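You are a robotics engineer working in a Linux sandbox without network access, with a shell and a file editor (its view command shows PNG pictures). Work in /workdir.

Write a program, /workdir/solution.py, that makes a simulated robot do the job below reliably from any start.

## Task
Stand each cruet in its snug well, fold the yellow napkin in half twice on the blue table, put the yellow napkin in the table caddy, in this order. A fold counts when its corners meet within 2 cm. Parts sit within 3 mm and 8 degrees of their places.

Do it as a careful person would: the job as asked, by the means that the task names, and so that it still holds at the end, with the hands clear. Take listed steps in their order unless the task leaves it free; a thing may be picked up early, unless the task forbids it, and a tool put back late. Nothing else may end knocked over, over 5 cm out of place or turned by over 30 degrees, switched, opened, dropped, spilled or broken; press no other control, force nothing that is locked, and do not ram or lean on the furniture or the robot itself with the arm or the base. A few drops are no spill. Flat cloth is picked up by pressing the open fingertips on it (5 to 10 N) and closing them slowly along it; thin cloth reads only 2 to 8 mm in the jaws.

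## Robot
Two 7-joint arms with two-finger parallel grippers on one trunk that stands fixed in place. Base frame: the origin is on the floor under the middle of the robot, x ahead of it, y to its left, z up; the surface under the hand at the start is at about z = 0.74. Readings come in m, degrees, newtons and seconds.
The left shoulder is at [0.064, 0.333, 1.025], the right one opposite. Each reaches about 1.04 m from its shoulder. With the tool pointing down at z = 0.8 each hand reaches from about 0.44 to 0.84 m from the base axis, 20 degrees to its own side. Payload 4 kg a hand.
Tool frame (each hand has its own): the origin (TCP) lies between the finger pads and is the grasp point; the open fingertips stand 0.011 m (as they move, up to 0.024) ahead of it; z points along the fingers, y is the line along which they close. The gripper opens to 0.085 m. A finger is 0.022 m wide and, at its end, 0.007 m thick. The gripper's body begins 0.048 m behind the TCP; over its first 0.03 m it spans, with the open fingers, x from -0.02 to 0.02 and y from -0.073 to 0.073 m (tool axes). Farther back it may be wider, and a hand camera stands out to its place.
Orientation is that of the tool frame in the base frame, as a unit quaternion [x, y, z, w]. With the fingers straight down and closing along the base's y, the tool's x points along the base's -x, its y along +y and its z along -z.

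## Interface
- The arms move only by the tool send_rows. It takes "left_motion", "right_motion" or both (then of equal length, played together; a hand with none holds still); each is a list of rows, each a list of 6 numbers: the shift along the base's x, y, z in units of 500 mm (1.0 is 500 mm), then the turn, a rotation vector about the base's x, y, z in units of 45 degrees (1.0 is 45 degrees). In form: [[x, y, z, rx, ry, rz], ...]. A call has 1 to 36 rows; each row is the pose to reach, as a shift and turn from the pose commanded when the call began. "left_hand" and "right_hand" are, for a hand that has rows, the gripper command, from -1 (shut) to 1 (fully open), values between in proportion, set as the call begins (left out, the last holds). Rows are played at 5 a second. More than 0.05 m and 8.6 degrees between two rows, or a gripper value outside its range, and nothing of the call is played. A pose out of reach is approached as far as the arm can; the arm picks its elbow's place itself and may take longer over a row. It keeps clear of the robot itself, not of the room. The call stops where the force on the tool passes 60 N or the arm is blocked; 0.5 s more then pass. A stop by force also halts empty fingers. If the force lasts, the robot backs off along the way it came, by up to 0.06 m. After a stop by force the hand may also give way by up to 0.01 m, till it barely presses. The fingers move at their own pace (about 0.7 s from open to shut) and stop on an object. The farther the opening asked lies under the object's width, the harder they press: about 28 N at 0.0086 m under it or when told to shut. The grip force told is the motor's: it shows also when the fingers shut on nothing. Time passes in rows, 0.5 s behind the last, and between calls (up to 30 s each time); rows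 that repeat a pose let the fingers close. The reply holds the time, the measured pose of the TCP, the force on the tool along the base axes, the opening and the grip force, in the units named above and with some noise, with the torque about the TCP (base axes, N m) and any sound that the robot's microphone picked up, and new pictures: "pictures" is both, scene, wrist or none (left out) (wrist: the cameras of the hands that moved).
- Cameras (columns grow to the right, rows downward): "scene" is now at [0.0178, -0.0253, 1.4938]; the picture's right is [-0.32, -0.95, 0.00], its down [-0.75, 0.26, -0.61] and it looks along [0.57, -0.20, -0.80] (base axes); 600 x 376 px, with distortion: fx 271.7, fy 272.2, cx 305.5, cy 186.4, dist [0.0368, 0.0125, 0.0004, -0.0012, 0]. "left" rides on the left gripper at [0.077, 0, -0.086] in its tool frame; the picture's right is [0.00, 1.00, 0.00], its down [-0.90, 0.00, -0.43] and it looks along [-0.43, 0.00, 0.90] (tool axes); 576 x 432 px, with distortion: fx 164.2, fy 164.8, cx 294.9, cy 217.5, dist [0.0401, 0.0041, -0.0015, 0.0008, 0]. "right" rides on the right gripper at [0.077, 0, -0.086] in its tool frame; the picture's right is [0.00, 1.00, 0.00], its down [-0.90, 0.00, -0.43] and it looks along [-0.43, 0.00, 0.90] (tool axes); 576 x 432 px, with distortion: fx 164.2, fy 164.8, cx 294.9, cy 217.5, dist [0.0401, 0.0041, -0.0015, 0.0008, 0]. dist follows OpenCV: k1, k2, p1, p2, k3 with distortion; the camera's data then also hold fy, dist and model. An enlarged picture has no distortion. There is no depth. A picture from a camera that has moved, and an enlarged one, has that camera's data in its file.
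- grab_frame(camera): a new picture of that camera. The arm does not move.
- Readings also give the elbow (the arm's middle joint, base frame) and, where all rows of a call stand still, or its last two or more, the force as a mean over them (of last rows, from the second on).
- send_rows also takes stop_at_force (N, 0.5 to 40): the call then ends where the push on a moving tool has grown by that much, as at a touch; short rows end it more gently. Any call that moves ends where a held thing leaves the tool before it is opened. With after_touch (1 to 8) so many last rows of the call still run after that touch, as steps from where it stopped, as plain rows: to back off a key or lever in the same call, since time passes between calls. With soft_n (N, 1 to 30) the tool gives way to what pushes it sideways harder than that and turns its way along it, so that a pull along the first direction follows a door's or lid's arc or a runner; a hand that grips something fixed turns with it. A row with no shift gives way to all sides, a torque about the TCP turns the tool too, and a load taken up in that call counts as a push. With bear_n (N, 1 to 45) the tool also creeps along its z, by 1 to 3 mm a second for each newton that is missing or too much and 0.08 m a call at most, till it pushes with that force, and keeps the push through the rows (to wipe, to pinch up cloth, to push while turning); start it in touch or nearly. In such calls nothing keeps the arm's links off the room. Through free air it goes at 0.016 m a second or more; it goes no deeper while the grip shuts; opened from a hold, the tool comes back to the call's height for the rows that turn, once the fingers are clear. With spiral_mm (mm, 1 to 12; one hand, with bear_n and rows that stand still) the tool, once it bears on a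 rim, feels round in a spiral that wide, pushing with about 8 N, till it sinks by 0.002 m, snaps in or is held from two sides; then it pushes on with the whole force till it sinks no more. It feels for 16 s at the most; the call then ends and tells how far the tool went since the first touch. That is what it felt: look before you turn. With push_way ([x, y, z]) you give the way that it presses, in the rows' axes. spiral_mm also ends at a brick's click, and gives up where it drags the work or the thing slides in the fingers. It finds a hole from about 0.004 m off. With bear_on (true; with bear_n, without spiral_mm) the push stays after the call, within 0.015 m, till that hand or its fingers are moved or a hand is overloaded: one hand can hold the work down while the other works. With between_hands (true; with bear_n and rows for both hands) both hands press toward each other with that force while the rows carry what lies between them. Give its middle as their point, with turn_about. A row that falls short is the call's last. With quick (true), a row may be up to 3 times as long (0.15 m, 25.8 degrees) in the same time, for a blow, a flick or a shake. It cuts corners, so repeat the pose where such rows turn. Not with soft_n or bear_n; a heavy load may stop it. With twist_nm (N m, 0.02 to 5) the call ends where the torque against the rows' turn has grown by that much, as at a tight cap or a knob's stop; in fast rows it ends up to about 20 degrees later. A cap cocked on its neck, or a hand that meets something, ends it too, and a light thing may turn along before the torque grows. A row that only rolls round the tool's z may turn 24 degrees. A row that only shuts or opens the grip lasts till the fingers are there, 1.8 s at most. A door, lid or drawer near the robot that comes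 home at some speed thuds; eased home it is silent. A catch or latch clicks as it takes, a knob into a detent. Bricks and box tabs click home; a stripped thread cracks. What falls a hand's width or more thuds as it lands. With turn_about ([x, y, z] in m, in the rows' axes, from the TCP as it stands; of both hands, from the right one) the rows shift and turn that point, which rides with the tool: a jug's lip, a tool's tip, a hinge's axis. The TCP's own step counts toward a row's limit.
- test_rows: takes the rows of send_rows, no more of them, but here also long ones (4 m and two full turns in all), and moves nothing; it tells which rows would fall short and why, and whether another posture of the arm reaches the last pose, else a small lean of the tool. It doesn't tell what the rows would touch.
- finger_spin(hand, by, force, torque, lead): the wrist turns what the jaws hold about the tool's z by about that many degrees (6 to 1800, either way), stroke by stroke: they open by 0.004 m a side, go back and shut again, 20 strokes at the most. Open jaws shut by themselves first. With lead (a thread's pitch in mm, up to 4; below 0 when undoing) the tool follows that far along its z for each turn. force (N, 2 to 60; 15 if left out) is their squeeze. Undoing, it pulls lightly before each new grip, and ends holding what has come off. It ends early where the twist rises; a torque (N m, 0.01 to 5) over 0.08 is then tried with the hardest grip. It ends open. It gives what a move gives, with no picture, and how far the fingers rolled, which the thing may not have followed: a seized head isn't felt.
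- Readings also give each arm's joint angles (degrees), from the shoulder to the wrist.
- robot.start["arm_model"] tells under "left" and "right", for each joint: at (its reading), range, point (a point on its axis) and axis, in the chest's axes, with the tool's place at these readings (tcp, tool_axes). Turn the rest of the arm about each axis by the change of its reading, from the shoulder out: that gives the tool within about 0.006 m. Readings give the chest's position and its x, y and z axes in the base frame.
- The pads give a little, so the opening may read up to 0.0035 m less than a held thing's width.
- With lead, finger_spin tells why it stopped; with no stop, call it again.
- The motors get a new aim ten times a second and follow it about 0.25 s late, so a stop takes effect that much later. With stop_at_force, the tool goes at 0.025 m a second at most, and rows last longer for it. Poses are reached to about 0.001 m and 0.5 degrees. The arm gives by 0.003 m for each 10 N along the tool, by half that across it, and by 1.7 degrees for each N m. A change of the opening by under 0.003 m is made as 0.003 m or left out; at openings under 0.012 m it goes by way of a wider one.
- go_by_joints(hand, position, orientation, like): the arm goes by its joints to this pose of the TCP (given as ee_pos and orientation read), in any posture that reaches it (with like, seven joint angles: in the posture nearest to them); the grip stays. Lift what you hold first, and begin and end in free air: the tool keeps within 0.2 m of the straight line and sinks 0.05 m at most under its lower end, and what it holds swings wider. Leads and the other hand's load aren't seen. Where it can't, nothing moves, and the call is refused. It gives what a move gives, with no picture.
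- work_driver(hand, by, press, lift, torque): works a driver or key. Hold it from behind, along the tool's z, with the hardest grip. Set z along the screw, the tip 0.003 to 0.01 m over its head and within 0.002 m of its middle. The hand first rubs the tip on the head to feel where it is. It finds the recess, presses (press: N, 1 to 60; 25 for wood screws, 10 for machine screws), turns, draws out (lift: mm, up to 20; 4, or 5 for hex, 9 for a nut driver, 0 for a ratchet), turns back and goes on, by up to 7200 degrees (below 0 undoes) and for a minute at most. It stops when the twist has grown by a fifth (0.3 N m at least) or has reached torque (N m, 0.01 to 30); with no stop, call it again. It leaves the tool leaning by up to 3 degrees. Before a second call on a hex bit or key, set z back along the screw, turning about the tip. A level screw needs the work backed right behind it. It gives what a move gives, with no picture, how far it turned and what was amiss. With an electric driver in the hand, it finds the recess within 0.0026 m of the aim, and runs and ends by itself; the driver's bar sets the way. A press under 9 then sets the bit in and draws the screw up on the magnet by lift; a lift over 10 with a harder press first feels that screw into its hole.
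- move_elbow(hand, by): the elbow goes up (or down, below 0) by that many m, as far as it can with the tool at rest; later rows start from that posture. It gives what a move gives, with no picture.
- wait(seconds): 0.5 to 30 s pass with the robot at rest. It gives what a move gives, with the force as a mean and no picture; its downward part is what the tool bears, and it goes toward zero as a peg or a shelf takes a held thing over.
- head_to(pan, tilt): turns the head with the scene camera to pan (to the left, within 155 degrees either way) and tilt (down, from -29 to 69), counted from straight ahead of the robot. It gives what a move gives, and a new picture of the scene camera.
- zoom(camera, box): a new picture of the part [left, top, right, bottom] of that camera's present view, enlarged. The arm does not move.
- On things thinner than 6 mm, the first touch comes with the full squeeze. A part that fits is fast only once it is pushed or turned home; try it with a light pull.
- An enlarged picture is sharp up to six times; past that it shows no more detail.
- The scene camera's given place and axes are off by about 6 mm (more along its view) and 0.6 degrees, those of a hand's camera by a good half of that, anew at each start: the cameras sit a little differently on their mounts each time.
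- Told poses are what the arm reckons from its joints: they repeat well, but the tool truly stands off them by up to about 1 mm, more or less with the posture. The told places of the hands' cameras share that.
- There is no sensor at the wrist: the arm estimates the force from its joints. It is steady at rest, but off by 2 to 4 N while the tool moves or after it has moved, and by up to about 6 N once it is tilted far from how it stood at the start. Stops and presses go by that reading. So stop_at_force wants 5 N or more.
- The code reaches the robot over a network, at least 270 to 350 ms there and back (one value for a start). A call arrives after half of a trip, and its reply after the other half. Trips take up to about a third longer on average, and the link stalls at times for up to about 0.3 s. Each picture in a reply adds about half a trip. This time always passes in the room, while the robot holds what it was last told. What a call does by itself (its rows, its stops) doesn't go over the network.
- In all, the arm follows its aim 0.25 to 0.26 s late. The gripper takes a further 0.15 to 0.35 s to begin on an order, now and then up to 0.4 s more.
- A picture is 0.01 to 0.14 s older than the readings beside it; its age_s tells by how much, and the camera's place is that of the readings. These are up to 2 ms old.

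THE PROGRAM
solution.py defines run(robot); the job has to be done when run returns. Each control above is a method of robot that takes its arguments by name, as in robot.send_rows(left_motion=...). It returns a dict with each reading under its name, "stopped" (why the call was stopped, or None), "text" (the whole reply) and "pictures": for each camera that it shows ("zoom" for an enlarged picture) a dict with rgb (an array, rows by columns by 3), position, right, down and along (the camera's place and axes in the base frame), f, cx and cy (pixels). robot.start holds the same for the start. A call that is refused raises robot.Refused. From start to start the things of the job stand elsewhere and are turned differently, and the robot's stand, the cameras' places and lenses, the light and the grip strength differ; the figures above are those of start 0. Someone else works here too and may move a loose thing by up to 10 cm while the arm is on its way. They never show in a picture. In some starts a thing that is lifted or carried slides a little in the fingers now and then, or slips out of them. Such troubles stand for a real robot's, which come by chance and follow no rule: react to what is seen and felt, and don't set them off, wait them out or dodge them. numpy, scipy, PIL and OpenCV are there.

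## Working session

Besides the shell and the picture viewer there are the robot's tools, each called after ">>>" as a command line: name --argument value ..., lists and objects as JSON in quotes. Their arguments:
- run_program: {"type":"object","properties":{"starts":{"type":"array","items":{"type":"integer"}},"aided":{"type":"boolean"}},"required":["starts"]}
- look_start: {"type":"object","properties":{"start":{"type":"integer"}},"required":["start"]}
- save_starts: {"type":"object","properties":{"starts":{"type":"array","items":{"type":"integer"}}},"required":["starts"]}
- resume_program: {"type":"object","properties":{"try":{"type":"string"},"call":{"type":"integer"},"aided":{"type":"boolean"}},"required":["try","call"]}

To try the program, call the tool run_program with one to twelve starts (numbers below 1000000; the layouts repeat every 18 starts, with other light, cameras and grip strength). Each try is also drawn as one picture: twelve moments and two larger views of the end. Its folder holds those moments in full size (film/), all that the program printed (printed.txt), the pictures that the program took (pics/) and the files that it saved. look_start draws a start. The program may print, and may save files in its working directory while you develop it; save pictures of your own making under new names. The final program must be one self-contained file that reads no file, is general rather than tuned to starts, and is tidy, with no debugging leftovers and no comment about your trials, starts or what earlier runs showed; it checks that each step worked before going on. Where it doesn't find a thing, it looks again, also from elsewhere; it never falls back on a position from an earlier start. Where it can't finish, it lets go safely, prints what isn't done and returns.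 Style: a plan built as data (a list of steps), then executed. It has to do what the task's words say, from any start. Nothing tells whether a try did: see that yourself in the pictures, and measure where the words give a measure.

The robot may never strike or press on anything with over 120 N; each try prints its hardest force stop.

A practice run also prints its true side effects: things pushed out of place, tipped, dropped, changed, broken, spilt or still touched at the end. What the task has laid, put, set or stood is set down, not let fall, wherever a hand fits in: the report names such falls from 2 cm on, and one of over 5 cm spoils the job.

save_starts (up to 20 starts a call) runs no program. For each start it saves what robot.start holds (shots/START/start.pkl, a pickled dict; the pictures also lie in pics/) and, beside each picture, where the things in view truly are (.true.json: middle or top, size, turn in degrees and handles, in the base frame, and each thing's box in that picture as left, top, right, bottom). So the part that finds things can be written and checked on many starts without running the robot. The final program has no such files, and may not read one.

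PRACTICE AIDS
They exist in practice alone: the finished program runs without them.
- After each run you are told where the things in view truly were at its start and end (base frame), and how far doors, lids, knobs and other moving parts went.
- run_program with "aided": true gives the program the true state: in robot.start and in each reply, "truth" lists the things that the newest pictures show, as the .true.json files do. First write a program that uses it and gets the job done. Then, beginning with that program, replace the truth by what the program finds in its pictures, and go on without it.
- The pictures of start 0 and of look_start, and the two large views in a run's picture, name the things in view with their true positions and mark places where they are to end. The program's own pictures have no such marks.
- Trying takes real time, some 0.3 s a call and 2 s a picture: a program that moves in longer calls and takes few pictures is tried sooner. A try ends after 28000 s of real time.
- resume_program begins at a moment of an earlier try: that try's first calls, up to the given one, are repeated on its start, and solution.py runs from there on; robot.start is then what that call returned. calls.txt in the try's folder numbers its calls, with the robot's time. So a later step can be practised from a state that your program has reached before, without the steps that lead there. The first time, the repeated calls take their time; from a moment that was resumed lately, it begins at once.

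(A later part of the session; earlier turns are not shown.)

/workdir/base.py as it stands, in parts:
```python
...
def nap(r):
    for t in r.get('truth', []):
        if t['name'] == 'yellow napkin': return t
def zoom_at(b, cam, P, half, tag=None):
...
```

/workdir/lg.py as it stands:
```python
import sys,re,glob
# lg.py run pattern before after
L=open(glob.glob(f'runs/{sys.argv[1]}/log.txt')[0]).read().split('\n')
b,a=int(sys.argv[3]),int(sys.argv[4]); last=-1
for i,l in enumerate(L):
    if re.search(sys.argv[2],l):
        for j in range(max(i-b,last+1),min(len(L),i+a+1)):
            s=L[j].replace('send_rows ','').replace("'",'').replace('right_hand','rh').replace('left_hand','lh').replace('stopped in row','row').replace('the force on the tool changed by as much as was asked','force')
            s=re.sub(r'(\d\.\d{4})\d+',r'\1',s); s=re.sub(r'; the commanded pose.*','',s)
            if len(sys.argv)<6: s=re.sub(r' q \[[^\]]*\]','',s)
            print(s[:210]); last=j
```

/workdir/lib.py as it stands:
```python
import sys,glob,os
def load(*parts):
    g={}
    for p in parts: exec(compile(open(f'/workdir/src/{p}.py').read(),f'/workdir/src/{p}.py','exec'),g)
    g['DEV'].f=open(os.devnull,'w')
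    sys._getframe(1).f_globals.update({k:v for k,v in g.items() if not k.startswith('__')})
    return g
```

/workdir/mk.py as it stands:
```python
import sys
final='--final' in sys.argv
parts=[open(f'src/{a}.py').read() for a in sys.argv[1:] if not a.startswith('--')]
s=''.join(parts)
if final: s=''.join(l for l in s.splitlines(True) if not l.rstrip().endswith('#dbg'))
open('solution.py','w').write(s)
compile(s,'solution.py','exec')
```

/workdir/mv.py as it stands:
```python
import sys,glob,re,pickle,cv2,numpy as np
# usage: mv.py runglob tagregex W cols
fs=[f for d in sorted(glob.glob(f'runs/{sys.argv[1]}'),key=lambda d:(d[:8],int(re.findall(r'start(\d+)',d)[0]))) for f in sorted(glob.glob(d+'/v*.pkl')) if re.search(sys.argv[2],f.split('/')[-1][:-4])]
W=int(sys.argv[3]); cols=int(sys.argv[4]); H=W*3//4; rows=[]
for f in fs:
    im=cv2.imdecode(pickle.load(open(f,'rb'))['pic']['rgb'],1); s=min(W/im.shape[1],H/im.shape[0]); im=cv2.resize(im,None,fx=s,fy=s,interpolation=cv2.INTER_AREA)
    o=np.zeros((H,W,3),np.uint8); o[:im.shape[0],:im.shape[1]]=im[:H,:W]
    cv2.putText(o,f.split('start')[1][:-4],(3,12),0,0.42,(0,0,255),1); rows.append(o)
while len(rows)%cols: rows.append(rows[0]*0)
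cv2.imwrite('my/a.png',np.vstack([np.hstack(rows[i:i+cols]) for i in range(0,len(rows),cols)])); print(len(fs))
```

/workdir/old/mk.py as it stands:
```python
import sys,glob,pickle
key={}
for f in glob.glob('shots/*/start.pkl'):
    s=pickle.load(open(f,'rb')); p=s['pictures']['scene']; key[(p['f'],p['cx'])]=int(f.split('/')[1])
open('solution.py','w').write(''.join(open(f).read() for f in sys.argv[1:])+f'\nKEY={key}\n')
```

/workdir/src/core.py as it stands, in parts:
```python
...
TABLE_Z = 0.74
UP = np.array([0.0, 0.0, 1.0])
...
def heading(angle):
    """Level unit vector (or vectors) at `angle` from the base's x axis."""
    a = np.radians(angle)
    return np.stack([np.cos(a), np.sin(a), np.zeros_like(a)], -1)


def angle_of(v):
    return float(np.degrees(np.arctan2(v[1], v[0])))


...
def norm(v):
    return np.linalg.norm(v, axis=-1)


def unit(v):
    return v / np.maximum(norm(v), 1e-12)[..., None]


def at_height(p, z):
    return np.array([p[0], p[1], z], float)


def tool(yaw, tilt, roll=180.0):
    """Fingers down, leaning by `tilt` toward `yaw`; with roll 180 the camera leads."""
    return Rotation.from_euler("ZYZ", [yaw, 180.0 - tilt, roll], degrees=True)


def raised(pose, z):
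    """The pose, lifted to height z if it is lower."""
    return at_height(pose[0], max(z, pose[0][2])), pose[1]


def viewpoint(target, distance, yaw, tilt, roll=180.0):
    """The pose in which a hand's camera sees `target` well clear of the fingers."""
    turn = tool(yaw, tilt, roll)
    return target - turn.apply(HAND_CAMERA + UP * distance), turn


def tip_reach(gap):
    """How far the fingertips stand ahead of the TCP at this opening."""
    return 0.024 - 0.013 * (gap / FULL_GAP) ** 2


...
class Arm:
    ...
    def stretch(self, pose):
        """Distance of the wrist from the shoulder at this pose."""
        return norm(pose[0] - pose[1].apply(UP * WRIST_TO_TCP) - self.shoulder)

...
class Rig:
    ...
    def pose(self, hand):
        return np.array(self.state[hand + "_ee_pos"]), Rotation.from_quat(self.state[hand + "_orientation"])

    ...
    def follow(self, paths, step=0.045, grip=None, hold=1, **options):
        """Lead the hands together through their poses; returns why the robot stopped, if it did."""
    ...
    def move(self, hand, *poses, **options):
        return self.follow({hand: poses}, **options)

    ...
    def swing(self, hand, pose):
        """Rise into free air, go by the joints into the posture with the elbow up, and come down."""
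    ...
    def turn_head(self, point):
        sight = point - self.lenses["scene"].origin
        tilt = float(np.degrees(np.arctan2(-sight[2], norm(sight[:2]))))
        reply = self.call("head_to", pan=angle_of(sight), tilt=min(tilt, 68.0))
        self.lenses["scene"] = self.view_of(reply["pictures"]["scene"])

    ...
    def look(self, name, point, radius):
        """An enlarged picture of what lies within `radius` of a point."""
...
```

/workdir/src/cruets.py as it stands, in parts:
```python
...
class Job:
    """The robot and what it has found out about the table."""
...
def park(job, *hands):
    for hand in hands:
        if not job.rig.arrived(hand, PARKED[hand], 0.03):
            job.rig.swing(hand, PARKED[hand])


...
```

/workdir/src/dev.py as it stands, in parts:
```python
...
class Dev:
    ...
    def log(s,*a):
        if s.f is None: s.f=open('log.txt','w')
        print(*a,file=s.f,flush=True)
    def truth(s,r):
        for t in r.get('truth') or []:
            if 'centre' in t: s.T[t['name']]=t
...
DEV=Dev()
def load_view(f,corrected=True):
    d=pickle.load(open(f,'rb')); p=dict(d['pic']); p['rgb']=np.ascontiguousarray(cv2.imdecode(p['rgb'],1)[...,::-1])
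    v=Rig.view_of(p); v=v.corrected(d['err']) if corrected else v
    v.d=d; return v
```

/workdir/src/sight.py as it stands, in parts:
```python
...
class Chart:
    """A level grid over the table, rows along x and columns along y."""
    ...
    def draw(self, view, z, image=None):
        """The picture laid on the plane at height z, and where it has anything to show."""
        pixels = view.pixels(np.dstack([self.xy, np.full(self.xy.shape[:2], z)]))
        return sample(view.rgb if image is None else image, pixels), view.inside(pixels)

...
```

View /workdir/my/a.png

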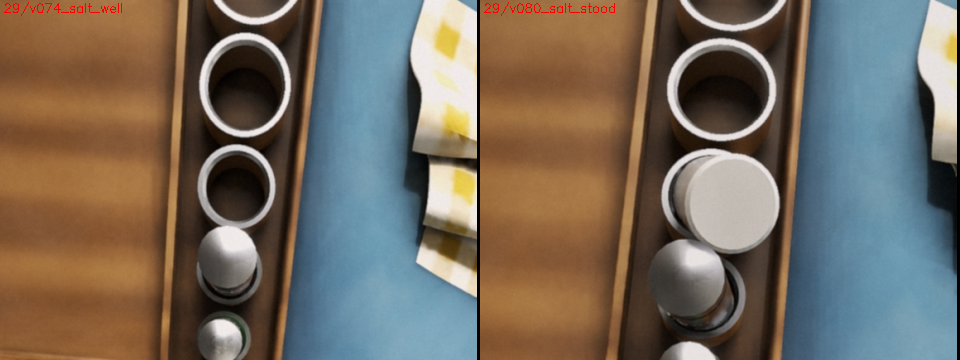

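```bash
cd /workdir; python lg.py 014_start29 'PLAN salt' 0 22 | head -30; python mv.py '014_start29' 'salt_' 360 4; python - <<'E'
import pickle,glob
for f in sorted(glob.glob('runs/014_start29/v*.pkl')):
    d=pickle.load(open(f,'rb'))
    t=[t for t in d['truth'] or [] if t['name']=='salt cruet']
    if t and int(f.split('/v')[1][:3])<90: print(f[-22:],{k:v for k,v in t[0].items() if k in('centre','tilt','yaw','top_z','foot_top_z')})
E
```

```text
PLAN salt Carry(merit=0.0143, room=0.0128, tilt=14, pick_yaw=-69.3926, place_yaw=8.5248)
63 t 162.6 {} right [0.4083, -0.1837, 0.9301] F [0.4, 0.3, -1.5] gap 0.0848 
64 go_by_joints t 166.2 {hand: right} right [0.5317, -0.6416, 0.9653] F [-0.3, -0.7, -1.9] gap 0.0848 
65 t 167.3 {rh: 1.0} right [0.5317, -0.6415, 0.9654] F [-0.4, -0.8, -1.7] gap 0.0848 
66 zoom right salt_hover
sight salt 1.16 0.92 [-0.6385  0.2851  0.0097] err [ 1.1 -0.6  0.5]
67 t 170.1 {rh: 0.0588} right [0.5745, -0.7596, 0.8486] F [-0.3, -0.4, -1.9] gap 0.0449 
68 zoom right salt_near
refit salt 0.97 [-0.3718 -0.056   0.    ] err [ 0.8 -0.6  0.5]
69 t 174.0 {stop_at_force: 9} right [0.5746, -0.7592, 0.7941] F [-1.4, -1.2, -1.1] gap 0.0449 
70 zoom right salt_open
refit salt 0.92 [ 0.2994 -0.0538 -0.0669] err [ 1.1 -0.7  0.4]
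71 t 176.1 {rh: -1.0} right [0.5747, -0.7594, 0.7946] F [-1.4, -1.3, -1.1] gap 0.0304 
72 zoom right salt_held
refit salt 0.71 [ 0.2153  0.0571 -0.0671] err [ 1.  -0.6  0.4]
73 t 181.8 {} right [0.4626, -0.1778, 0.8798] F [0.5, -1.3, -1.2] gap 0.0304 
74 zoom right salt_well
track False [-0.0026  0.0009  1.402 ] 0.9166
75 t 185.2 {} right [0.5846, -0.1595, 0.8418] F [1.4, -1.7, 1.4] gap 0.0304 
76 t 188.2 {stop_at_force: 9} right [0.5859, -0.1609, 0.7932] F [3.6, -2.0, 5.3] gap 0.0304 
LOWERED salt -0.002
SEAT salt [ 2.1714 -0.9581 -1.9912]
77 t 190.5 {rh: -0.1294} right [0.5863, -0.1613, 0.7929] F [0.5, 0.2, -0.6] gap 0.0376 
PLAN salt Carry(merit=0.0149, room=0.0128, tilt=14, pick_yaw=8.0994, place_yaw=8.5208)
112 go_by_joints t 301.6 {hand: right} right [0.4582, -0.1817, 0.9644] F [1.2, -0.6, -1.2] gap 0.0852 
113 t 302.7 {rh: 1.0} right [0.4583, -0.1817, 0.9644] F [1.2, -0.5, -1.1] gap 0.0852 
114 zoom right salt_hover
sight salt 0.93 0.45 [-9.5497  0.4179 -0.001 ] err [ 3.1  0.7 -7.2]
FAIL the salt cruet is no longer where it stood
115 go_by_joints t 308.0 {hand: right} right [0.401, -0.0909, 0.9754] F [-0.5, -0.3, -1.9] gap 0.0852 
7
_start29/v004_room.pkl {'centre': [0.574, -0.759, 0.782], 'yaw': 64.0, 'tilt': 0, 'foot_top_z': [0.746, 0.818]}
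start29/v006_table.pkl {'centre': [0.574, -0.759, 0.782], 'yaw': 64.0, 'tilt': 0, 'foot_top_z': [0.746, 0.818]}
start29/v007_table.pkl {'centre': [0.574, -0.759, 0.782], 'yaw': 64.0, 'tilt': 0, 'foot_top_z': [0.746, 0.818]}
start29/v010_wells.pkl {'centre': [0.574, -0.759, 0.782], 'yaw': 64.0, 'tilt': 0, 'foot_top_z': [0.746, 0.818]}
start29/v013_wells.pkl {'centre': [0.574, -0.759, 0.782], 'yaw': 64.0, 'tilt': 0, 'foot_top_z': [0.746, 0.818]}
start29/v016_wells.pkl {'centre': [0.574, -0.759, 0.782], 'yaw': 64.0, 'tilt': 0, 'foot_top_z': [0.746, 0.818]}
start29/v019_wells.pkl {'centre': [0.574, -0.759, 0.782], 'yaw': 64.0, 'tilt': 0, 'foot_top_z': [0.746, 0.818]}
start29/v021_table.pkl {'centre': [0.574, -0.759, 0.782], 'yaw': 64.0, 'tilt': 0, 'foot_top_z': [0.746, 0.818]}
tart29/v023_survey.pkl {'centre': [0.574, -0.759, 0.782], 'yaw': 64.0, 'tilt': 0, 'foot_top_z': [0.746, 0.818]}
tart29/v025_survey.pkl {'centre': [0.574, -0.759, 0.782], 'yaw': 64.0, 'tilt': 0, 'foot_top_z': [0.746, 0.818]}
tart29/v027_survey.pkl {'centre': [0.574, -0.759, 0.782], 'yaw': 64.0, 'tilt': 0, 'foot_top_z': [0.746, 0.818]}
29/v030_herb_hover.pkl {'centre': [0.574, -0.759, 0.782], 'yaw': 64.0, 'tilt': 0, 'foot_top_z': [0.746, 0.818]}
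t29/v032_herb_near.pkl {'centre': [0.574, -0.759, 0.782], 'yaw': 64.0, 'tilt': 0, 'foot_top_z': [0.746, 0.818]}
t29/v034_herb_open.pkl {'centre': [0.574, -0.759, 0.782], 'yaw': 64.0, 'tilt': 0, 'foot_top_z': [0.746, 0.818]}
t29/v036_herb_held.pkl {'centre': [0.574, -0.759, 0.782], 'yaw': 64.0, 'tilt': 0, 'foot_top_z': [0.746, 0.818]}
t29/v038_herb_well.pkl {'centre': [0.574, -0.759, 0.782], 'yaw': 64.0, 'tilt': 0, 'foot_top_z': [0.746, 0.818]}
29/v044_herb_stood.pkl {'centre': [0.574, -0.759, 0.782], 'yaw': 64.0, 'tilt': 0, 'foot_top_z': [0.746, 0.818]}
/v048_pepper_hover.pkl {'centre': [0.574, -0.759, 0.782], 'yaw': 64.0, 'tilt': 0, 'foot_top_z': [0.746, 0.818]}
9/v050_pepper_near.pkl {'centre': [0.574, -0.759, 0.782], 'yaw': 64.0, 'tilt': 0, 'foot_top_z': [0.746, 0.818]}
9/v052_pepper_open.pkl {'centre': [0.574, -0.759, 0.782], 'yaw': 64.0, 'tilt': 0, 'foot_top_z': [0.746, 0.818]}
9/v054_pepper_held.pkl {'centre': [0.574, -0.759, 0.782], 'yaw': 64.0, 'tilt': 0, 'foot_top_z': [0.746, 0.818]}
9/v056_pepper_well.pkl {'centre': [0.574, -0.759, 0.782], 'yaw': 64.0, 'tilt': 0, 'foot_top_z': [0.746, 0.818]}
/v062_pepper_stood.pkl {'centre': [0.574, -0.759, 0.782], 'yaw': 64.0, 'tilt': 0, 'foot_top_z': [0.746, 0.818]}
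29/v066_salt_hover.pkl {'centre': [0.574, -0.759, 0.782], 'yaw': 64.0, 'tilt': 0, 'foot_top_z': [0.746, 0.818]}
t29/v068_salt_near.pkl {'centre': [0.574, -0.759, 0.782], 'yaw': 64.0, 'tilt': 0, 'foot_top_z': [0.746, 0.818]}
t29/v070_salt_open.pkl {'centre': [0.574, -0.759, 0.782], 'yaw': 64.0, 'tilt': 0, 'foot_top_z': [0.746, 0.818]}
t29/v072_salt_held.pkl {'centre': [0.574, -0.759, 0.782], 'yaw': 64.0, 'tilt': 0, 'foot_top_z': [0.746, 0.818]}
t29/v074_salt_well.pkl {'centre': [0.463, -0.178, 0.839], 'yaw': 143.0, 'tilt': 0, 'foot_top_z': [0.803, 0.875]}
29/v080_salt_stood.pkl {'centre': [0.571, -0.164, 0.789], 'yaw': 67.0, 'tilt': 152, 'foot_top_z': [0.747, 0.831]}
tart29/v083_survey.pkl {'centre': [0.571, -0.164, 0.789], 'yaw': 67.0, 'tilt': 152, 'foot_top_z': [0.747, 0.831]}
tart29/v085_survey.pkl {'centre': [0.571, -0.164, 0.789], 'yaw': 67.0, 'tilt': 152, 'foot_top_z': [0.747, 0.831]}
tart29/v087_survey.pkl {'centre': [0.571, -0.164, 0.789], 'yaw': 67.0, 'tilt': 152, 'foot_top_z': [0.747, 0.831]}
start29/v089_table.pkl {'centre': [0.571, -0.164, 0.789], 'yaw': 67.0, 'tilt': 152, 'foot_top_z': [0.747, 0.831]}
```

View /workdir/my/a.png

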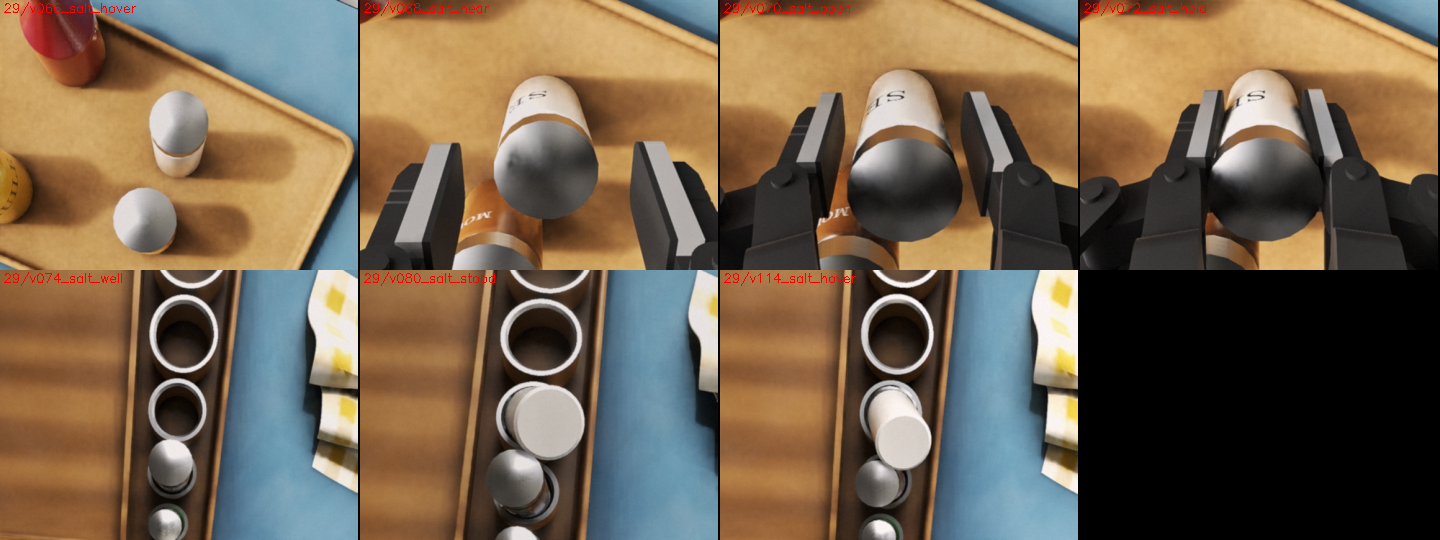

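```bash
cd /workdir; cat > t7.py <<'E'
from lib import *; load('core','dev','sight')
import re
ims=[]
for d in sorted(glob.glob('runs/01[1-4]*'))[:20]:
    fs=sorted(glob.glob(d+'/v*_table.pkl'))
    if not fs: continue
    v=load_view(fs[0],False); n=[t for t in v.d['truth'] if t['name']=='yellow napkin'][0]
    ch=Chart((0.38,-0.85),(0.98,0.25),0.002); im=ch.draw(v,0.74)[0][::-1,::-1].copy()
    cv2.putText(im,d[5:],(3,12),0,0.45,(255,0,0),1); ims.append(im)
    if len(ims)==1: print(n)
ims=ims[:15]
while len(ims)%3: ims.append(ims[0]*0)
cv2.imwrite('my/a.png',np.vstack([np.hstack(ims[i:i+3]) for i in range(0,len(ims),3)])[...,::-1])
E
python t7.py | head; ls old; grep -n "mid\|hang" old/e*.py | head -20
```

```text
{'name': 'yellow napkin', 'centre': [0.591, -0.334, 0.749], 'corners': [[0.662, -0.475, 0.741], [0.703, -0.172, 0.741], [0.56, -0.191, 0.741], [0.459, -0.492, 0.741]], 'top_z': 0.781, 'own_corners': [[0.703, -0.172, 0.741], [0.56, -0.191, 0.741], [0.459, -0.492, 0.741], [0.631, -0.468, 0.741]], 'lies_open': 0.47}
e1.py
e2.py
e3.py
e4.py
e5.py
e6.py
e7.py
m1.py
m2.py
mk.py
t1.py
old/e4.py:42:    mid=(c[0]+c[3])/2; e=c[0]-c[3]; e[2]=0; e/=np.linalg.norm(e); yaw=yawof(e)-90; nrm=unit(yaw)
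old/e4.py:43:    T={'left':mid+e*span/2+nrm*0.011,'right':mid-e*span/2+nrm*0.011}
old/e6.py:7:    mode=['flip','zig','hang','flip','zig','hang'][k]; g=0.05; s0=0.008; dep=[0.075,0.075,0.075,0.04,0.04,0.05][k]
old/e6.py:9:    P=(A+B)/2+n*dep if mode=='hang' else A+n*dep-e*(s0+g/2)
old/e6.py:26:        b.path({'right':[at(P,0.18),at(P+e*0.06,0.18)]},step=0.015,hold=3,pictures='wrist'); brief(b.last,'hang')
```

View /workdir/my/a.png

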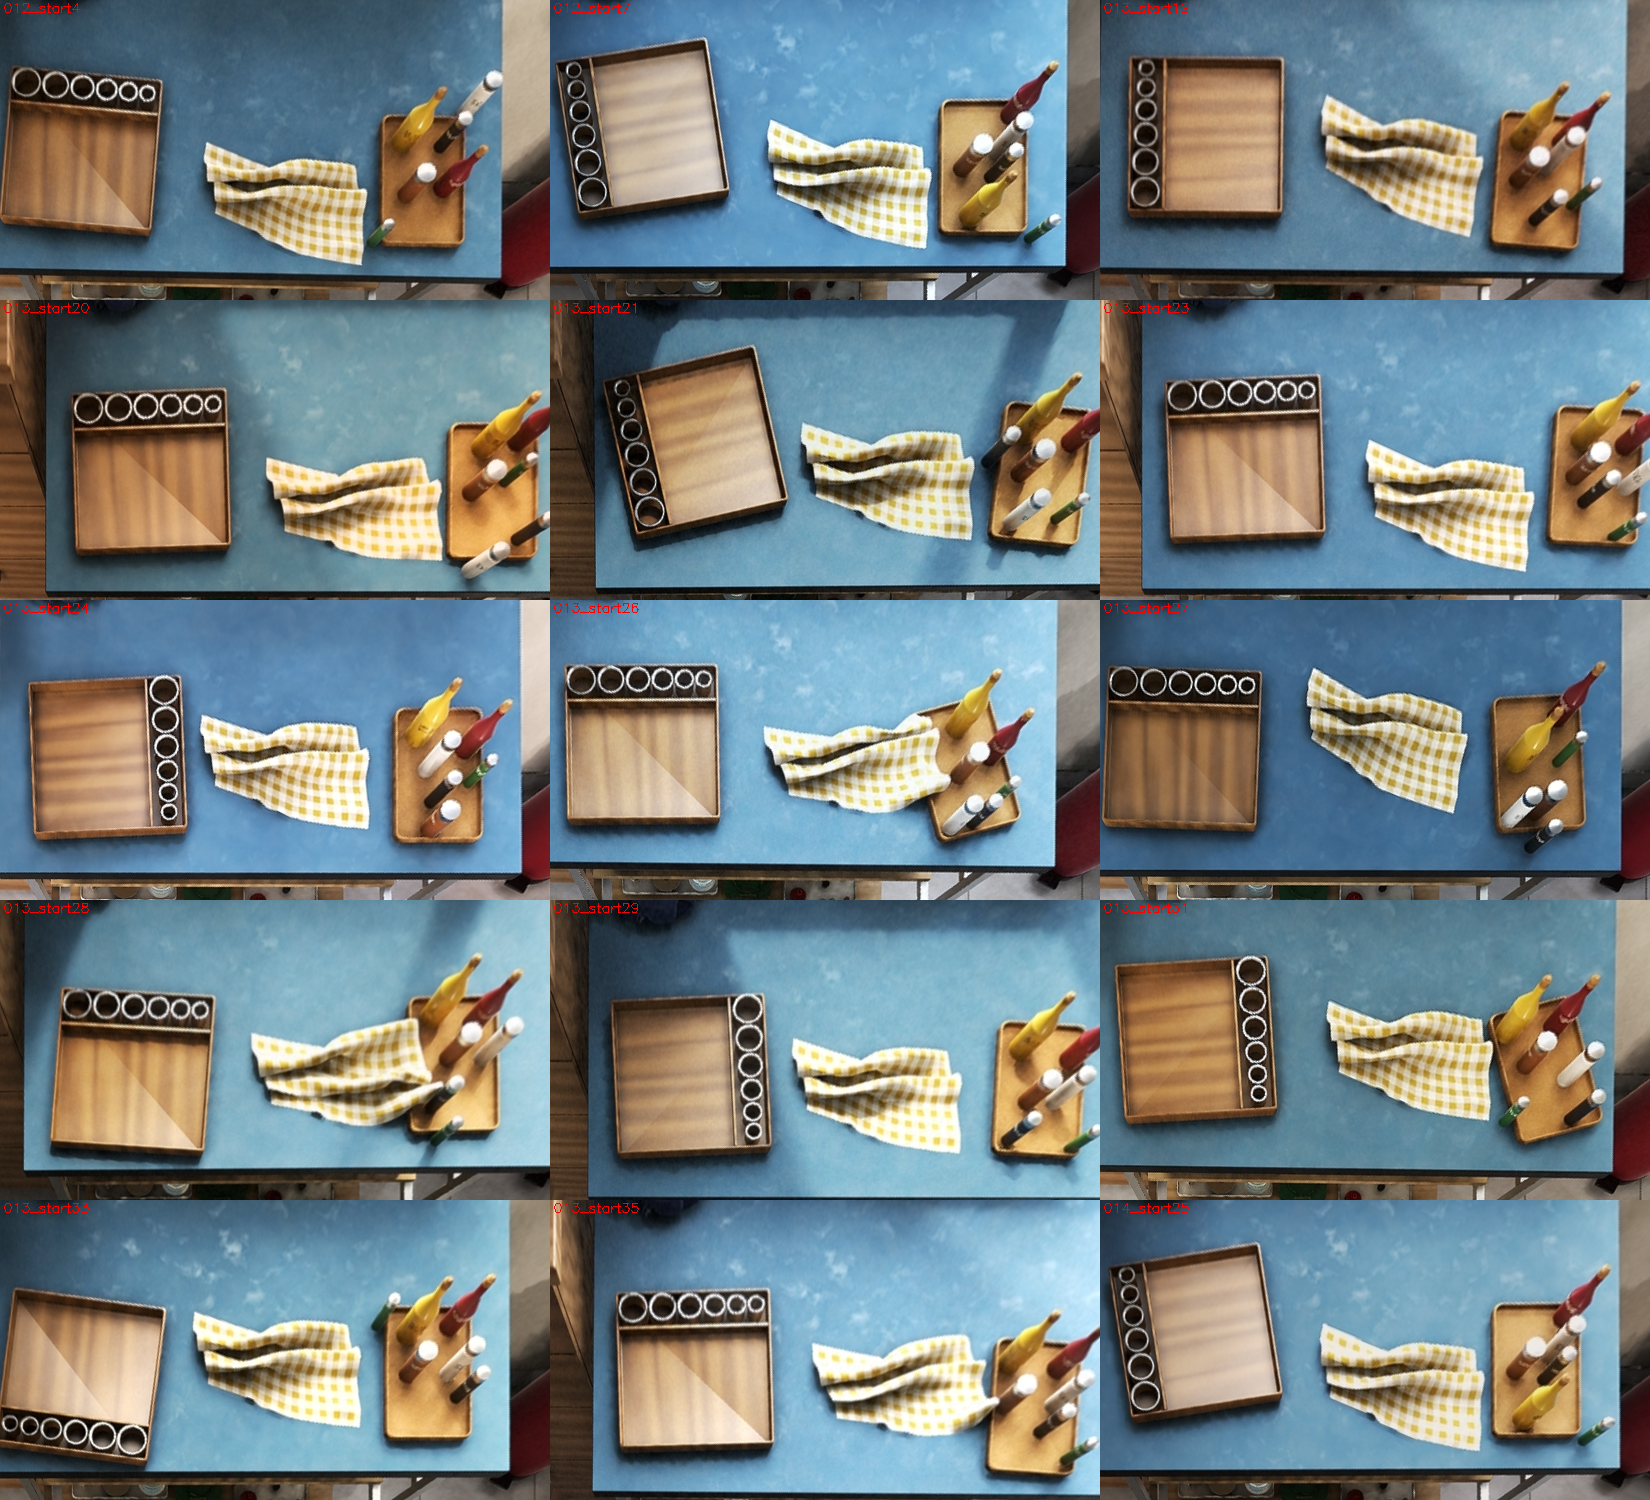

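```bash
cd /workdir; cat > src/cl.py <<'E'

import re
def start_no(): return int(re.findall(r'start(\d+)', os.getcwd())[-1])
def corners(): return np.array(DEV.T['yellow napkin']['own_corners'])
def snap(job, tag, cam='scene', r=0.27):
    DEV.tag = tag; job.rig.look(cam, np.array([0.63, -0.33, 0.78]), r)
    n = DEV.T['yellow napkin']; DEV.log('NAP', tag, n['own_corners'], 'top', n['top_z'], n['lies_open']); return corners()
def top(job, tag, P=None, d=0.33):
    P = corners().mean(0) if P is None else P
    park(job, 'left'); job.rig.swing('right', viewpoint(at_height(P, 0.74), d, 0, 20))
    DEV.tag = tag; job.rig.look('right', at_height(P, 0.74), 0.22 * d / 0.33)
    n = DEV.T['yellow napkin']; DEV.log('NAP', tag, n['own_corners'], 'top', n['top_z'], n['lies_open']); return corners()
def tips(point, height, ridge, lean, sway=0.0, gap=0.0, roll=180, z0=TABLE_Z):
    turn = Rotation.from_rotvec(heading(ridge) * np.radians(sway)) * tool(ridge, lean, roll)
    axes = turn.as_matrix()
    return at_height(point, z0 + height + 0.011 * abs(axes[2, 0])) - axes[:, 2] * tip_reach(gap), turn
def least_lean(job, hand, point, height, ridge, sway=0, least=0, lim=0.69):
    for lean in range(least, 60):
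        if job.rig.arms[hand].stretch(tips(point, height, ridge, lean, sway)) < lim: break
    return lean
DOWN = dict(push_way=[0, 0, -1])
def still(job, hands, **k): return job.rig.follow({h: [job.rig.pose(h)] for h in hands}, **k)
def drag(job, moves, N=5, up=0.05):
    """moves: {hand: (P, Q, ridge)}"""
    rig = job.rig; A = {}; B = {}
    for h, (P, Q, ridge) in moves.items():
        lean = max(least_lean(job, h, X, 0.05, ridge) for X in (P, Q))
        A[h] = tips(P, 0.003, ridge, lean); B[h] = at_height(Q - P, 0)
        if norm(rig.pose(h)[0] - A[h][0]) > 0.45: rig.swing(h, raised(A[h], 0.85))
    rig.follow({h: [raised(A[h], 0.76 + up), A[h]] for h in A}, grip=0)
    still(job, A, bear_n=N, **DOWN)
    rig.follow({h: [(rig.pose(h)[0] + B[h], rig.pose(h)[1])] for h in A}, step=0.012, hold=0, bear_n=N, **DOWN)
    rig.follow({h: [raised(rig.pose(h), 0.76 + up)] for h in A}, hold=0)
def pinch(job, poses, g, N=7):
    rig = job.rig
    for h in poses:
        if norm(rig.pose(h)[0] - poses[h][0]) > 0.3: rig.swing(h, raised(poses[h], 0.87))
    rig.follow({h: [raised(p, 0.81), p] for h, p in poses.items()}, grip=g, hold=2)
    still(job, poses, bear_n=N, hold=2, **DOWN)
    for gap in np.linspace(g, 0, int(np.ceil(g / 0.015)) + 1)[1:]:
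        still(job, poses, bear_n=N, grip=gap, **DOWN)
    rig.follow({h: [(rig.pose(h)[0] + UP * 0.03, rig.pose(h)[1])] for h in poses}, step=0.01, grip=0, hold=0)
    DEV.log('GAPS', [rig.gap(h) for h in poses])
def mm(v): return (np.array(v) * 1000).round().astype(int).tolist()
def spread(c): return mm(max(norm(a - b) for a in c for b in c)), mm(max(norm((a - b)[:2]) for a in c for b in c))
E
cat > src/x2.py <<'E'

def run(robot):
    job = Job(robot); rig = job.rig; DEV.truth(robot.start); k = start_no() // 18
    rot, g, sway_end = [(0, 0.04, 30), (0, 0.03, 0), (90, 0.04, 30), (90, 0.03, 10), (0, 0.04, 15), (90, 0.05, 20)][k]
    park(job, 'left'); rig.turn_head(np.array([0.6, -0.3, 0.74]))
    c = snap(job, 'start'); X, Y = heading(0), heading(90)
    drag(job, {'right': (c[1] - X * 0.004 - Y * 0.02, np.array([0.465, -0.19, 0]), -10)}); c = snap(job, 'd1')
    drag(job, {'right': (c[0] - X * 0.015 - Y * 0.015, np.array([0.80, -0.185, 0]), 0)}); c = snap(job, 'd0')
    P = c[3] - X * 0.0 + Y * 0.025
    drag(job, {'right': (P, np.array([c[2][0] + 0.30, -0.47, 0]), 0)}); c = top(job, 'flat')
    e = unit(at_height(c[1] - c[2], 0)); n = heading(angle_of(e) - 90); ridge = angle_of(-e)
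    ML = (c[0] + c[1]) / 2; MR = c[2] + n * 0.164
    P = {'left': ML - e * 0.025, 'right': MR + e * 0.025}; span = norm((P['left'] - P['right'])[:2])
    DEV.log('mid', ML, MR, span, ridge, 'left edge', norm(c[0] - c[1]))
    lean = {'left': least_lean(job, 'left', P['left'], 0.06, ridge), 'right': 18}
    pinch(job, {h: tips(P[h], 0.004, ridge, lean[h], gap=g) for h in P}, g)
    def both(mid, ht, u, sway): return {h: tips(np.r_[mid[:2], 0] + heading(u) * s * span / 2, ht, u, lean[h], sway) for h, s in (('left', -1), ('right', 1))}
    def go(pts, **kw):
        w = [both(*p) for p in pts]; rig.follow({h: [q[h] for q in w] for h in P}, **kw)
        DEV.log('short', [mm(rig.pose(h)[0] - w[-1][h][0]) for h in P])
    M = (P['left'] + P['right']) / 2; yc = -0.33
    if rot == 0:
        u = -90; d = -X; E = np.array([0.48, yc, 0]); sg = 1
        go([(M, 0.09, ridge, 8), (M, 0.175, ridge, 20), (E - d * 0.21, 0.175, u, 30)], step=0.015, hold=4)
    else:
        u = 0; d = Y; E = np.array([0.64, -0.25, 0]); sg = -1
        go([(M, 0.09, ridge, 8), (M, 0.175, ridge, 15)] + [(M + (E - d * 0.21 - M) * s, 0.175, ridge + (u - ridge) * s, 15 - 55 * s) for s in np.linspace(0, 1, 7)[1:]], step=0.015, hold=4)
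    snap(job, 'hang')
    go([(E - d * 0.17, 0.135, u, sg * 30), (E - d * 0.025, 0.025, u, sg * sway_end), (E, 0.012, u, sg * sway_end)], step=0.012, hold=2); snap(job, 'laid')
    still(job, P, grip=0.02, hold=2)
    rig.follow({h: [(rig.pose(h)[0] + d * 0.02 + UP * 0.03, rig.pose(h)[1]), (rig.pose(h)[0] + d * 0.02 + UP * 0.1, rig.pose(h)[1])] for h in P}, step=0.012, hold=0)
    c = top(job, 'f1'); print('fold1', mm(c[0] - c[1]), mm(c[3] - c[2]), 'len', mm(norm(c[1] - c[2])), mm(norm(c[0] - c[3])))
    A, B = (c[0] + c[1]) / 2, (c[2] + c[3]) / 2; e = unit(at_height(A - B, 0)); M = (A + B) / 2
    n = heading(angle_of(e) + 90); n = n * np.sign(n @ d); g = 0.045
    if rot == 0:
        ridge = angle_of(-n); Pm = M + n * [0.05, 0.08, 0, 0, 0.03][k]; ln = 15
        pinch(job, {'right': tips(Pm, 0.006, ridge, ln, gap=g)}, g)
        E = Pm + e * 0.08; d = e
        rig.move('right', tips(Pm, 0.175, ridge, ln), tips(E - d * 0.21, 0.175, ridge, ln), step=0.015, hold=4); snap(job, 'hang2')
        rig.move('right', tips(E - d * 0.17, 0.135, ridge, ln), tips(E - d * 0.025, 0.028, ridge, ln, -15), tips(E, 0.016, ridge, ln, -15), step=0.012, hold=2); P = ['right']
    else:
        ridge = angle_of(-n); P = {'left': M + n * 0.135, 'right': M + n * 0.025}; span = 0.11
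        lean = {'left': least_lean(job, 'left', P['left'], 0.06, ridge), 'right': -8}
        pinch(job, {h: tips(P[h], 0.006, ridge, lean[h], gap=g) for h in P}, g)
        M = (P['left'] + P['right']) / 2; u = -90; d = -X; E = np.array([0.48, -0.30, 0])
        go([(M, 0.09, ridge, 8), (M, 0.175, ridge, 20), (E - d * 0.21, 0.175, u, 30)], step=0.015, hold=4); snap(job, 'hang2')
        go([(E - d * 0.17, 0.135, u, 30), (E - d * 0.025, 0.028, u, sway_end), (E, 0.016, u, sway_end)], step=0.012, hold=2)
    snap(job, 'laid2')
    still(job, P, grip=0.025, hold=2)
    rig.follow({h: [(rig.pose(h)[0] + d * 0.02 + UP * 0.03, rig.pose(h)[1]), (rig.pose(h)[0] + d * 0.02 + UP * 0.1, rig.pose(h)[1])] for h in P}, step=0.012, hold=0)
    c = top(job, 'f2', c.mean(0) * 0 + E - d * 0.08, 0.25); print('fold2', spread(c), mm(c - c.mean(0)))
E
python mk.py core dev sight cruets cl x2
```

```text
(no output)
```

>>> run_program --starts '[0,18,36,54,72,90]' --aided true

```text
start 0: the program ran to its end; ended at 143 s after 55 calls; force stops 0; side effects: none; picture: runs/015_start0/film.png
truly, at the start (base frame, m): table caddy middle [0.61, 0.027, 0.753], turned -91.0 degrees; oil cruet middle [0.687, -0.572, 0.798], turned 10.0 degrees; vinegar cruet middle [0.732, -0.641, 0.793], turned -144.0 degrees; mustard cruet middle [0.613, -0.571, 0.776], turned 31.0 degrees; salt cruet middle [0.618, -0.639, 0.782], turned -41.0 degrees; pepper cruet middle [0.552, -0.595, 0.779], turned -15.0 degrees; herb cruet middle [0.484, -0.691, 0.77], turned -21.0 degrees; yellow napkin middle [0.66, -0.336, 0.749], its own corners [[0.79, -0.19, 0.741], [0.648, -0.19, 0.741], [0.512, -0.48, 0.741], [0.683, -0.476, 0.741]], 48% lying open; blue table top [0.813, -0.26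, 0.74], turned -90.0 degrees; table caddy top [0.577, 0.028, 0.747], turned -91.0 degrees; cork tray middle [0.628, -0.61, 0.747], turned -90.0 degrees
truly, at the end (base frame, m): table caddy middle [0.61, 0.027, 0.753], turned -91.0 degrees; oil cruet middle [0.687, -0.572, 0.798], turned 10.0 degrees; vinegar cruet middle [0.732, -0.641, 0.793], turned -144.0 degrees; mustard cruet middle [0.613, -0.571, 0.776], turned 31.0 degrees; salt cruet middle [0.618, -0.639, 0.782], turned -41.0 degrees; pepper cruet middle [0.552, -0.595, 0.779], turned -15.0 degrees; herb cruet middle [0.484, -0.691, 0.77], turned -21.0 degrees; yellow napkin middle [0.56, -0.349, 0.756], its own corners [[0.637, -0.333, 0.742], [0.454, -0.305, 0.741], [0.63, -0.505, 0.741], [0.617, -0.365, 0.753]], 29% lying open; blue table top [0.813, -0.26, 0.74], turned -90.0 degrees; table caddy top [0.577, 0.028, 0.747], turned -91.0 degrees; cork tray middle [0.628, -0.61, 0.747], turned -90.0 degrees
fold1 [16, 27, 0] [8, 29, 0] len 336 334
fold2 (266, 266) [[52, 44, -2], [-130, 72, -3], [45, -128, -3], [32, 12, 9]]

start 18: the program ran to its end; ended at 143 s after 56 calls; force stops 0; side effects: none; picture: runs/015_start18/film.png
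truly, at the start (base frame, m): table caddy middle [0.61, 0.027, 0.753], turned -91.0 degrees; oil cruet middle [0.687, -0.572, 0.798], turned 10.0 degrees; vinegar cruet middle [0.732, -0.641, 0.793], turned -144.0 degrees; mustard cruet middle [0.613, -0.571, 0.776], turned 31.0 degrees; salt cruet middle [0.618, -0.639, 0.782], turned -41.0 degrees; pepper cruet middle [0.552, -0.595, 0.779], turned -15.0 degrees; herb cruet middle [0.484, -0.691, 0.77], turned -21.0 degrees; yellow napkin middle [0.66, -0.337, 0.749], its own corners [[0.79, -0.19, 0.741], [0.648, -0.19, 0.741], [0.512, -0.48, 0.741], [0.683, -0.477, 0.741]], 48% lying open; blue table top [0.813, -0.26, 0.74], turned -90.0 degrees; table caddy top [0.577, 0.028, 0.747], turned -91.0 degrees; cork tray middle [0.628, -0.61, 0.747], turned -90.0 degrees
truly, at the end (base frame, m): table caddy middle [0.61, 0.027, 0.753], turned -91.0 degrees; oil cruet middle [0.687, -0.572, 0.798], turned 10.0 degrees; vinegar cruet middle [0.732, -0.641, 0.793], turned -144.0 degrees; mustard cruet middle [0.613, -0.571, 0.776], turned 31.0 degrees; salt cruet middle [0.618, -0.639, 0.782], turned -41.0 degrees; pepper cruet middle [0.552, -0.595, 0.779], turned -15.0 degrees; herb cruet middle [0.484, -0.691, 0.77], turned -21.0 degrees; yellow napkin middle [0.537, -0.311, 0.747], its own corners [[0.62, -0.369, 0.741], [0.601, -0.381, 0.742], [0.58, -0.429, 0.741], [0.605, -0.389, 0.742]], 27% lying open; blue table top [0.813, -0.26, 0.74], turned -90.0 degrees; table caddy top [0.577, 0.028, 0.747], turned -91.0 degrees; cork tray middle [0.628, -0.61, 0.747], turned -90.0 degrees
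fold1 [0, 40, 0] [16, 45, 0] len 336 330
fold2 (72, 72) [[18, 23, -1], [-1, 11, 0], [-22, -37, -1], [3, 3, 0]]

start 36: the program ran to its end; ended at 169 s after 60 calls; force stops 0; side effects: none; picture: runs/015_start36/film.png
truly, at the start (base frame, m): table caddy middle [0.61, 0.027, 0.753], turned -91.0 degrees; oil cruet middle [0.687, -0.572, 0.798], turned 10.0 degrees; vinegar cruet middle [0.732, -0.641, 0.793], turned -144.0 degrees; mustard cruet middle [0.613, -0.571, 0.776], turned 31.0 degrees; salt cruet middle [0.618, -0.639, 0.782], turned -41.0 degrees; pepper cruet middle [0.552, -0.595, 0.779], turned -15.0 degrees; herb cruet middle [0.484, -0.691, 0.77], turned -21.0 degrees; yellow napkin middle [0.66, -0.337, 0.749], its own corners [[0.79, -0.19, 0.741], [0.648, -0.19, 0.741], [0.512, -0.48, 0.741], [0.683, -0.477, 0.741]], 48% lying open; blue table top [0.813, -0.26, 0.74], turned -90.0 degrees; table caddy top [0.577, 0.028, 0.747], turned -91.0 degrees; cork tray middle [0.628, -0.61, 0.747], turned -90.0 degrees
truly, at the end (base frame, m): table caddy middle [0.61, 0.027, 0.753], turned -91.0 degrees; oil cruet middle [0.687, -0.572, 0.798], turned 10.0 degrees; vinegar cruet middle [0.732, -0.641, 0.793], turned -144.0 degrees; mustard cruet middle [0.613, -0.571, 0.776], turned 31.0 degrees; salt cruet middle [0.618, -0.639, 0.782], turned -41.0 degrees; pepper cruet middle [0.552, -0.595, 0.779], turned -15.0 degrees; herb cruet middle [0.484, -0.691, 0.77], turned -21.0 degrees; yellow napkin middle [0.552, -0.348, 0.759], its own corners [[0.582, -0.283, 0.743], [0.594, -0.324, 0.756], [0.601, -0.391, 0.742], [0.616, -0.298, 0.741]], 19% lying open; blue table top [0.813, -0.26, 0.74], turned -90.0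 degrees; table caddy top [0.577, 0.028, 0.747], turned -91.0 degrees; cork tray middle [0.628, -0.61, 0.747], turned -90.0 degrees
fold1 [-30, 46, 0] [14, 26, -4] len 282 327
fold2 (110, 110) [[-16, 41, -3], [-4, 0, 10], [3, -67, -4], [18, 26, -5]]

start 54: the program crashed; ended at 84 s after 31 calls; force stops 0; side effects: yellow napkin is still touched; picture: runs/015_start54/film.png
truly, at the start (base frame, m): table caddy middle [0.61, 0.027, 0.753], turned -91.0 degrees; oil cruet middle [0.687, -0.572, 0.798], turned 10.0 degrees; vinegar cruet middle [0.732, -0.641, 0.793], turned -144.0 degrees; mustard cruet middle [0.613, -0.571, 0.776], turned 31.0 degrees; salt cruet middle [0.618, -0.639, 0.782], turned -41.0 degrees; pepper cruet middle [0.552, -0.595, 0.779], turned -15.0 degrees; herb cruet middle [0.484, -0.691, 0.77], turned -21.0 degrees; yellow napkin middle [0.66, -0.337, 0.749], its own corners [[0.79, -0.19, 0.741], [0.648, -0.19, 0.741], [0.512, -0.48, 0.741], [0.683, -0.477, 0.741]], 48% lying open; blue table top [0.813, -0.26, 0.74], turned -90.0 degrees; table caddy top [0.577, 0.028, 0.747], turned -91.0 degrees; cork tray middle [0.628, -0.61, 0.747], turned -90.0 degrees
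truly, at the end (base frame, m): table caddy middle [0.61, 0.027, 0.753], turned -91.0 degrees; oil cruet middle [0.687, -0.572, 0.798], turned 10.0 degrees; vinegar cruet middle [0.732, -0.641, 0.793], turned -144.0 degrees; mustard cruet middle [0.613, -0.571, 0.776], turned 31.0 degrees; salt cruet middle [0.618, -0.639, 0.782], turned -41.0 degrees; pepper cruet middle [0.552, -0.595, 0.779], turned -15.0 degrees; herb cruet middle [0.484, -0.691, 0.77], turned -21.0 degrees; yellow napkin middle [0.634, -0.452, 0.842], its own corners [[0.447, -0.431, 0.77], [0.48, -0.454, 0.769], [0.807, -0.491, 0.772], [0.769, -0.486, 0.769]], 14% lying open; blue table top [0.813, -0.26, 0.74], turned -90.0 degrees; table caddy top [0.577, 0.028, 0.747], turned -91.0 degrees; cork tray middle [0.628, -0.61, 0.747], turned -90.0 degrees
Traceback (most recent call last):
  File "solution.py", line 1073, in run
    go([(M, 0.09, ridge, 8), (M, 0.175, ridge, 15)] + [(M + (E - d * 0.21 - M) * s, 0.175, ridge + (u - ridge) * s, 15 - 55 * s) for s in np.linspace(0, 1, 7)[1:]], step=0.015, hold=4)
    ~~^^^^^^^^^^^^^^^^^^^^^^^^^^^^^^^^^^^^^^^^^^^^^^^^^^^^^^^^^^^^^^^^^^^^^^^^^^^^^^^^^^^^^^^^^^^^^^^^^^^^^^^^^^^^^^^^^^^^^^^^^^^^^^^^^^^^^^^^^^^^^^^^^^^^^^^^^^^^^^^^^^^^^^^^^^^^^^^^^^
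  File "solution.py", line 1065, in go
    w = [both(*p) for p in pts]; rig.follow({h: [q[h] for q in w] for h in P}, **kw)
                                 ~~~~~~~~~~^^^^^^^^^^^^^^^^^^^^^^^^^^^^^^^^^^^^^^^^^
  File "solution.py", line 230, in follow
    stopped = self.call("send_rows", **arguments)["stopped"]
              ~~~~~~~~~^^^^^^^^^^^^^^^^^^^^^^^^^^
  File "solution.py", line 198, in call
    reply = getattr(self.robot, name)(**arguments)
Refused: row 1 steps farther than a row can; nothing moved

start 72: the program ran to its end; ended at 144 s after 57 calls; force stops 0; side effects: none; picture: runs/015_start72/film.png
truly, at the start (base frame, m): table caddy middle [0.61, 0.027, 0.753], turned -91.0 degrees; oil cruet middle [0.687, -0.572, 0.798], turned 10.0 degrees; vinegar cruet middle [0.732, -0.641, 0.793], turned -144.0 degrees; mustard cruet middle [0.613, -0.571, 0.776], turned 31.0 degrees; salt cruet middle [0.618, -0.639, 0.782], turned -41.0 degrees; pepper cruet middle [0.552, -0.595, 0.779], turned -15.0 degrees; herb cruet middle [0.484, -0.691, 0.77], turned -21.0 degrees; yellow napkin middle [0.66, -0.337, 0.749], its own corners [[0.79, -0.19, 0.741], [0.648, -0.19, 0.741], [0.512, -0.48, 0.741], [0.683, -0.477, 0.741]], 48% lying open; blue table top [0.813, -0.26, 0.74], turned -90.0 degrees; table caddy top [0.577, 0.028, 0.747], turned -91.0 degrees
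truly, at the end (base frame, m): table caddy middle [0.61, 0.027, 0.753], turned -91.0 degrees; oil cruet middle [0.687, -0.572, 0.798], turned 10.0 degrees; vinegar cruet middle [0.732, -0.641, 0.793], turned -144.0 degrees; mustard cruet middle [0.613, -0.571, 0.776], turned 31.0 degrees; salt cruet middle [0.618, -0.639, 0.782], turned -41.0 degrees; pepper cruet middle [0.552, -0.595, 0.779], turned -15.0 degrees; herb cruet middle [0.484, -0.691, 0.77], turned -21.0 degrees; yellow napkin middle [0.585, -0.314, 0.755], its own corners [[0.688, -0.355, 0.744], [0.65, -0.188, 0.741], [0.643, -0.459, 0.741], [0.614, -0.365, 0.745]], 30% lying open; blue table top [0.813, -0.26, 0.74], turned -90.0 degrees; table caddy top [0.577, 0.028, 0.747], turned -91.0 degrees; cork tray middle [0.628, -0.61, 0.747], turned -90.0 degrees
fold1 [12, 24, 0] [-2, 22, 1] len 332 334
fold2 (271, 271) [[39, -13, 1], [1, 154, -2], [-6, -117, -2], [-35, -23, 2]]

start 90: the program ran to its end; ended at 176 s after 63 calls; force stops 1, the hardest at 60 N; side effects: none; picture: runs/015_start90/film.png
truly, at the start (base frame, m): table caddy middle [0.61, 0.027, 0.753], turned -91.0 degrees; oil cruet middle [0.687, -0.572, 0.798], turned 10.0 degrees; vinegar cruet middle [0.732, -0.641, 0.793], turned -144.0 degrees; mustard cruet middle [0.613, -0.571, 0.776], turned 31.0 degrees; salt cruet middle [0.618, -0.639, 0.782], turned -41.0 degrees; pepper cruet middle [0.552, -0.595, 0.779], turned -15.0 degrees; herb cruet middle [0.484, -0.691, 0.77], turned -21.0 degrees; yellow napkin middle [0.66, -0.336, 0.749], its own corners [[0.79, -0.19, 0.741], [0.648, -0.19, 0.741], [0.512, -0.48, 0.741], [0.683, -0.476, 0.741]], 48% lying open; blue table top [0.813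, -0.26, 0.74], turned -90.0 degrees; table caddy top [0.577, 0.028, 0.747], turned -91.0 degrees; cork tray middle [0.628, -0.61, 0.747], turned -90.0 degrees
truly, at the end (base frame, m): table caddy middle [0.61, 0.027, 0.753], turned -91.0 degrees; oil cruet middle [0.687, -0.572, 0.798], turned 10.0 degrees; vinegar cruet middle [0.732, -0.641, 0.793], turned -144.0 degrees; mustard cruet middle [0.613, -0.571, 0.776], turned 31.0 degrees; salt cruet middle [0.618, -0.639, 0.782], turned -41.0 degrees; pepper cruet middle [0.552, -0.595, 0.779], turned -15.0 degrees; herb cruet middle [0.484, -0.691, 0.77], turned -21.0 degrees; yellow napkin middle [0.557, -0.303, 0.75], its own corners [[0.618, -0.358, 0.741], [0.605, -0.379, 0.741], [0.653, -0.376, 0.741], [0.66, -0.321, 0.741]], 30% lying open; blue table top [0.813, -0.26, 0.74], turned -90.0 degrees; table caddy top [0.577, 0.028, 0.747], turned -91.0 degrees; cork tray middle [0.628, -0.61, 0.747], turned -90.0 degrees
fold1 [-42, 26, -5] [-47, -8, -2] len 333 329
fold2 (80, 80) [[-16, 1, 0], [-29, -21, 0], [19, -18, 0], [26, 37, 0]]
```

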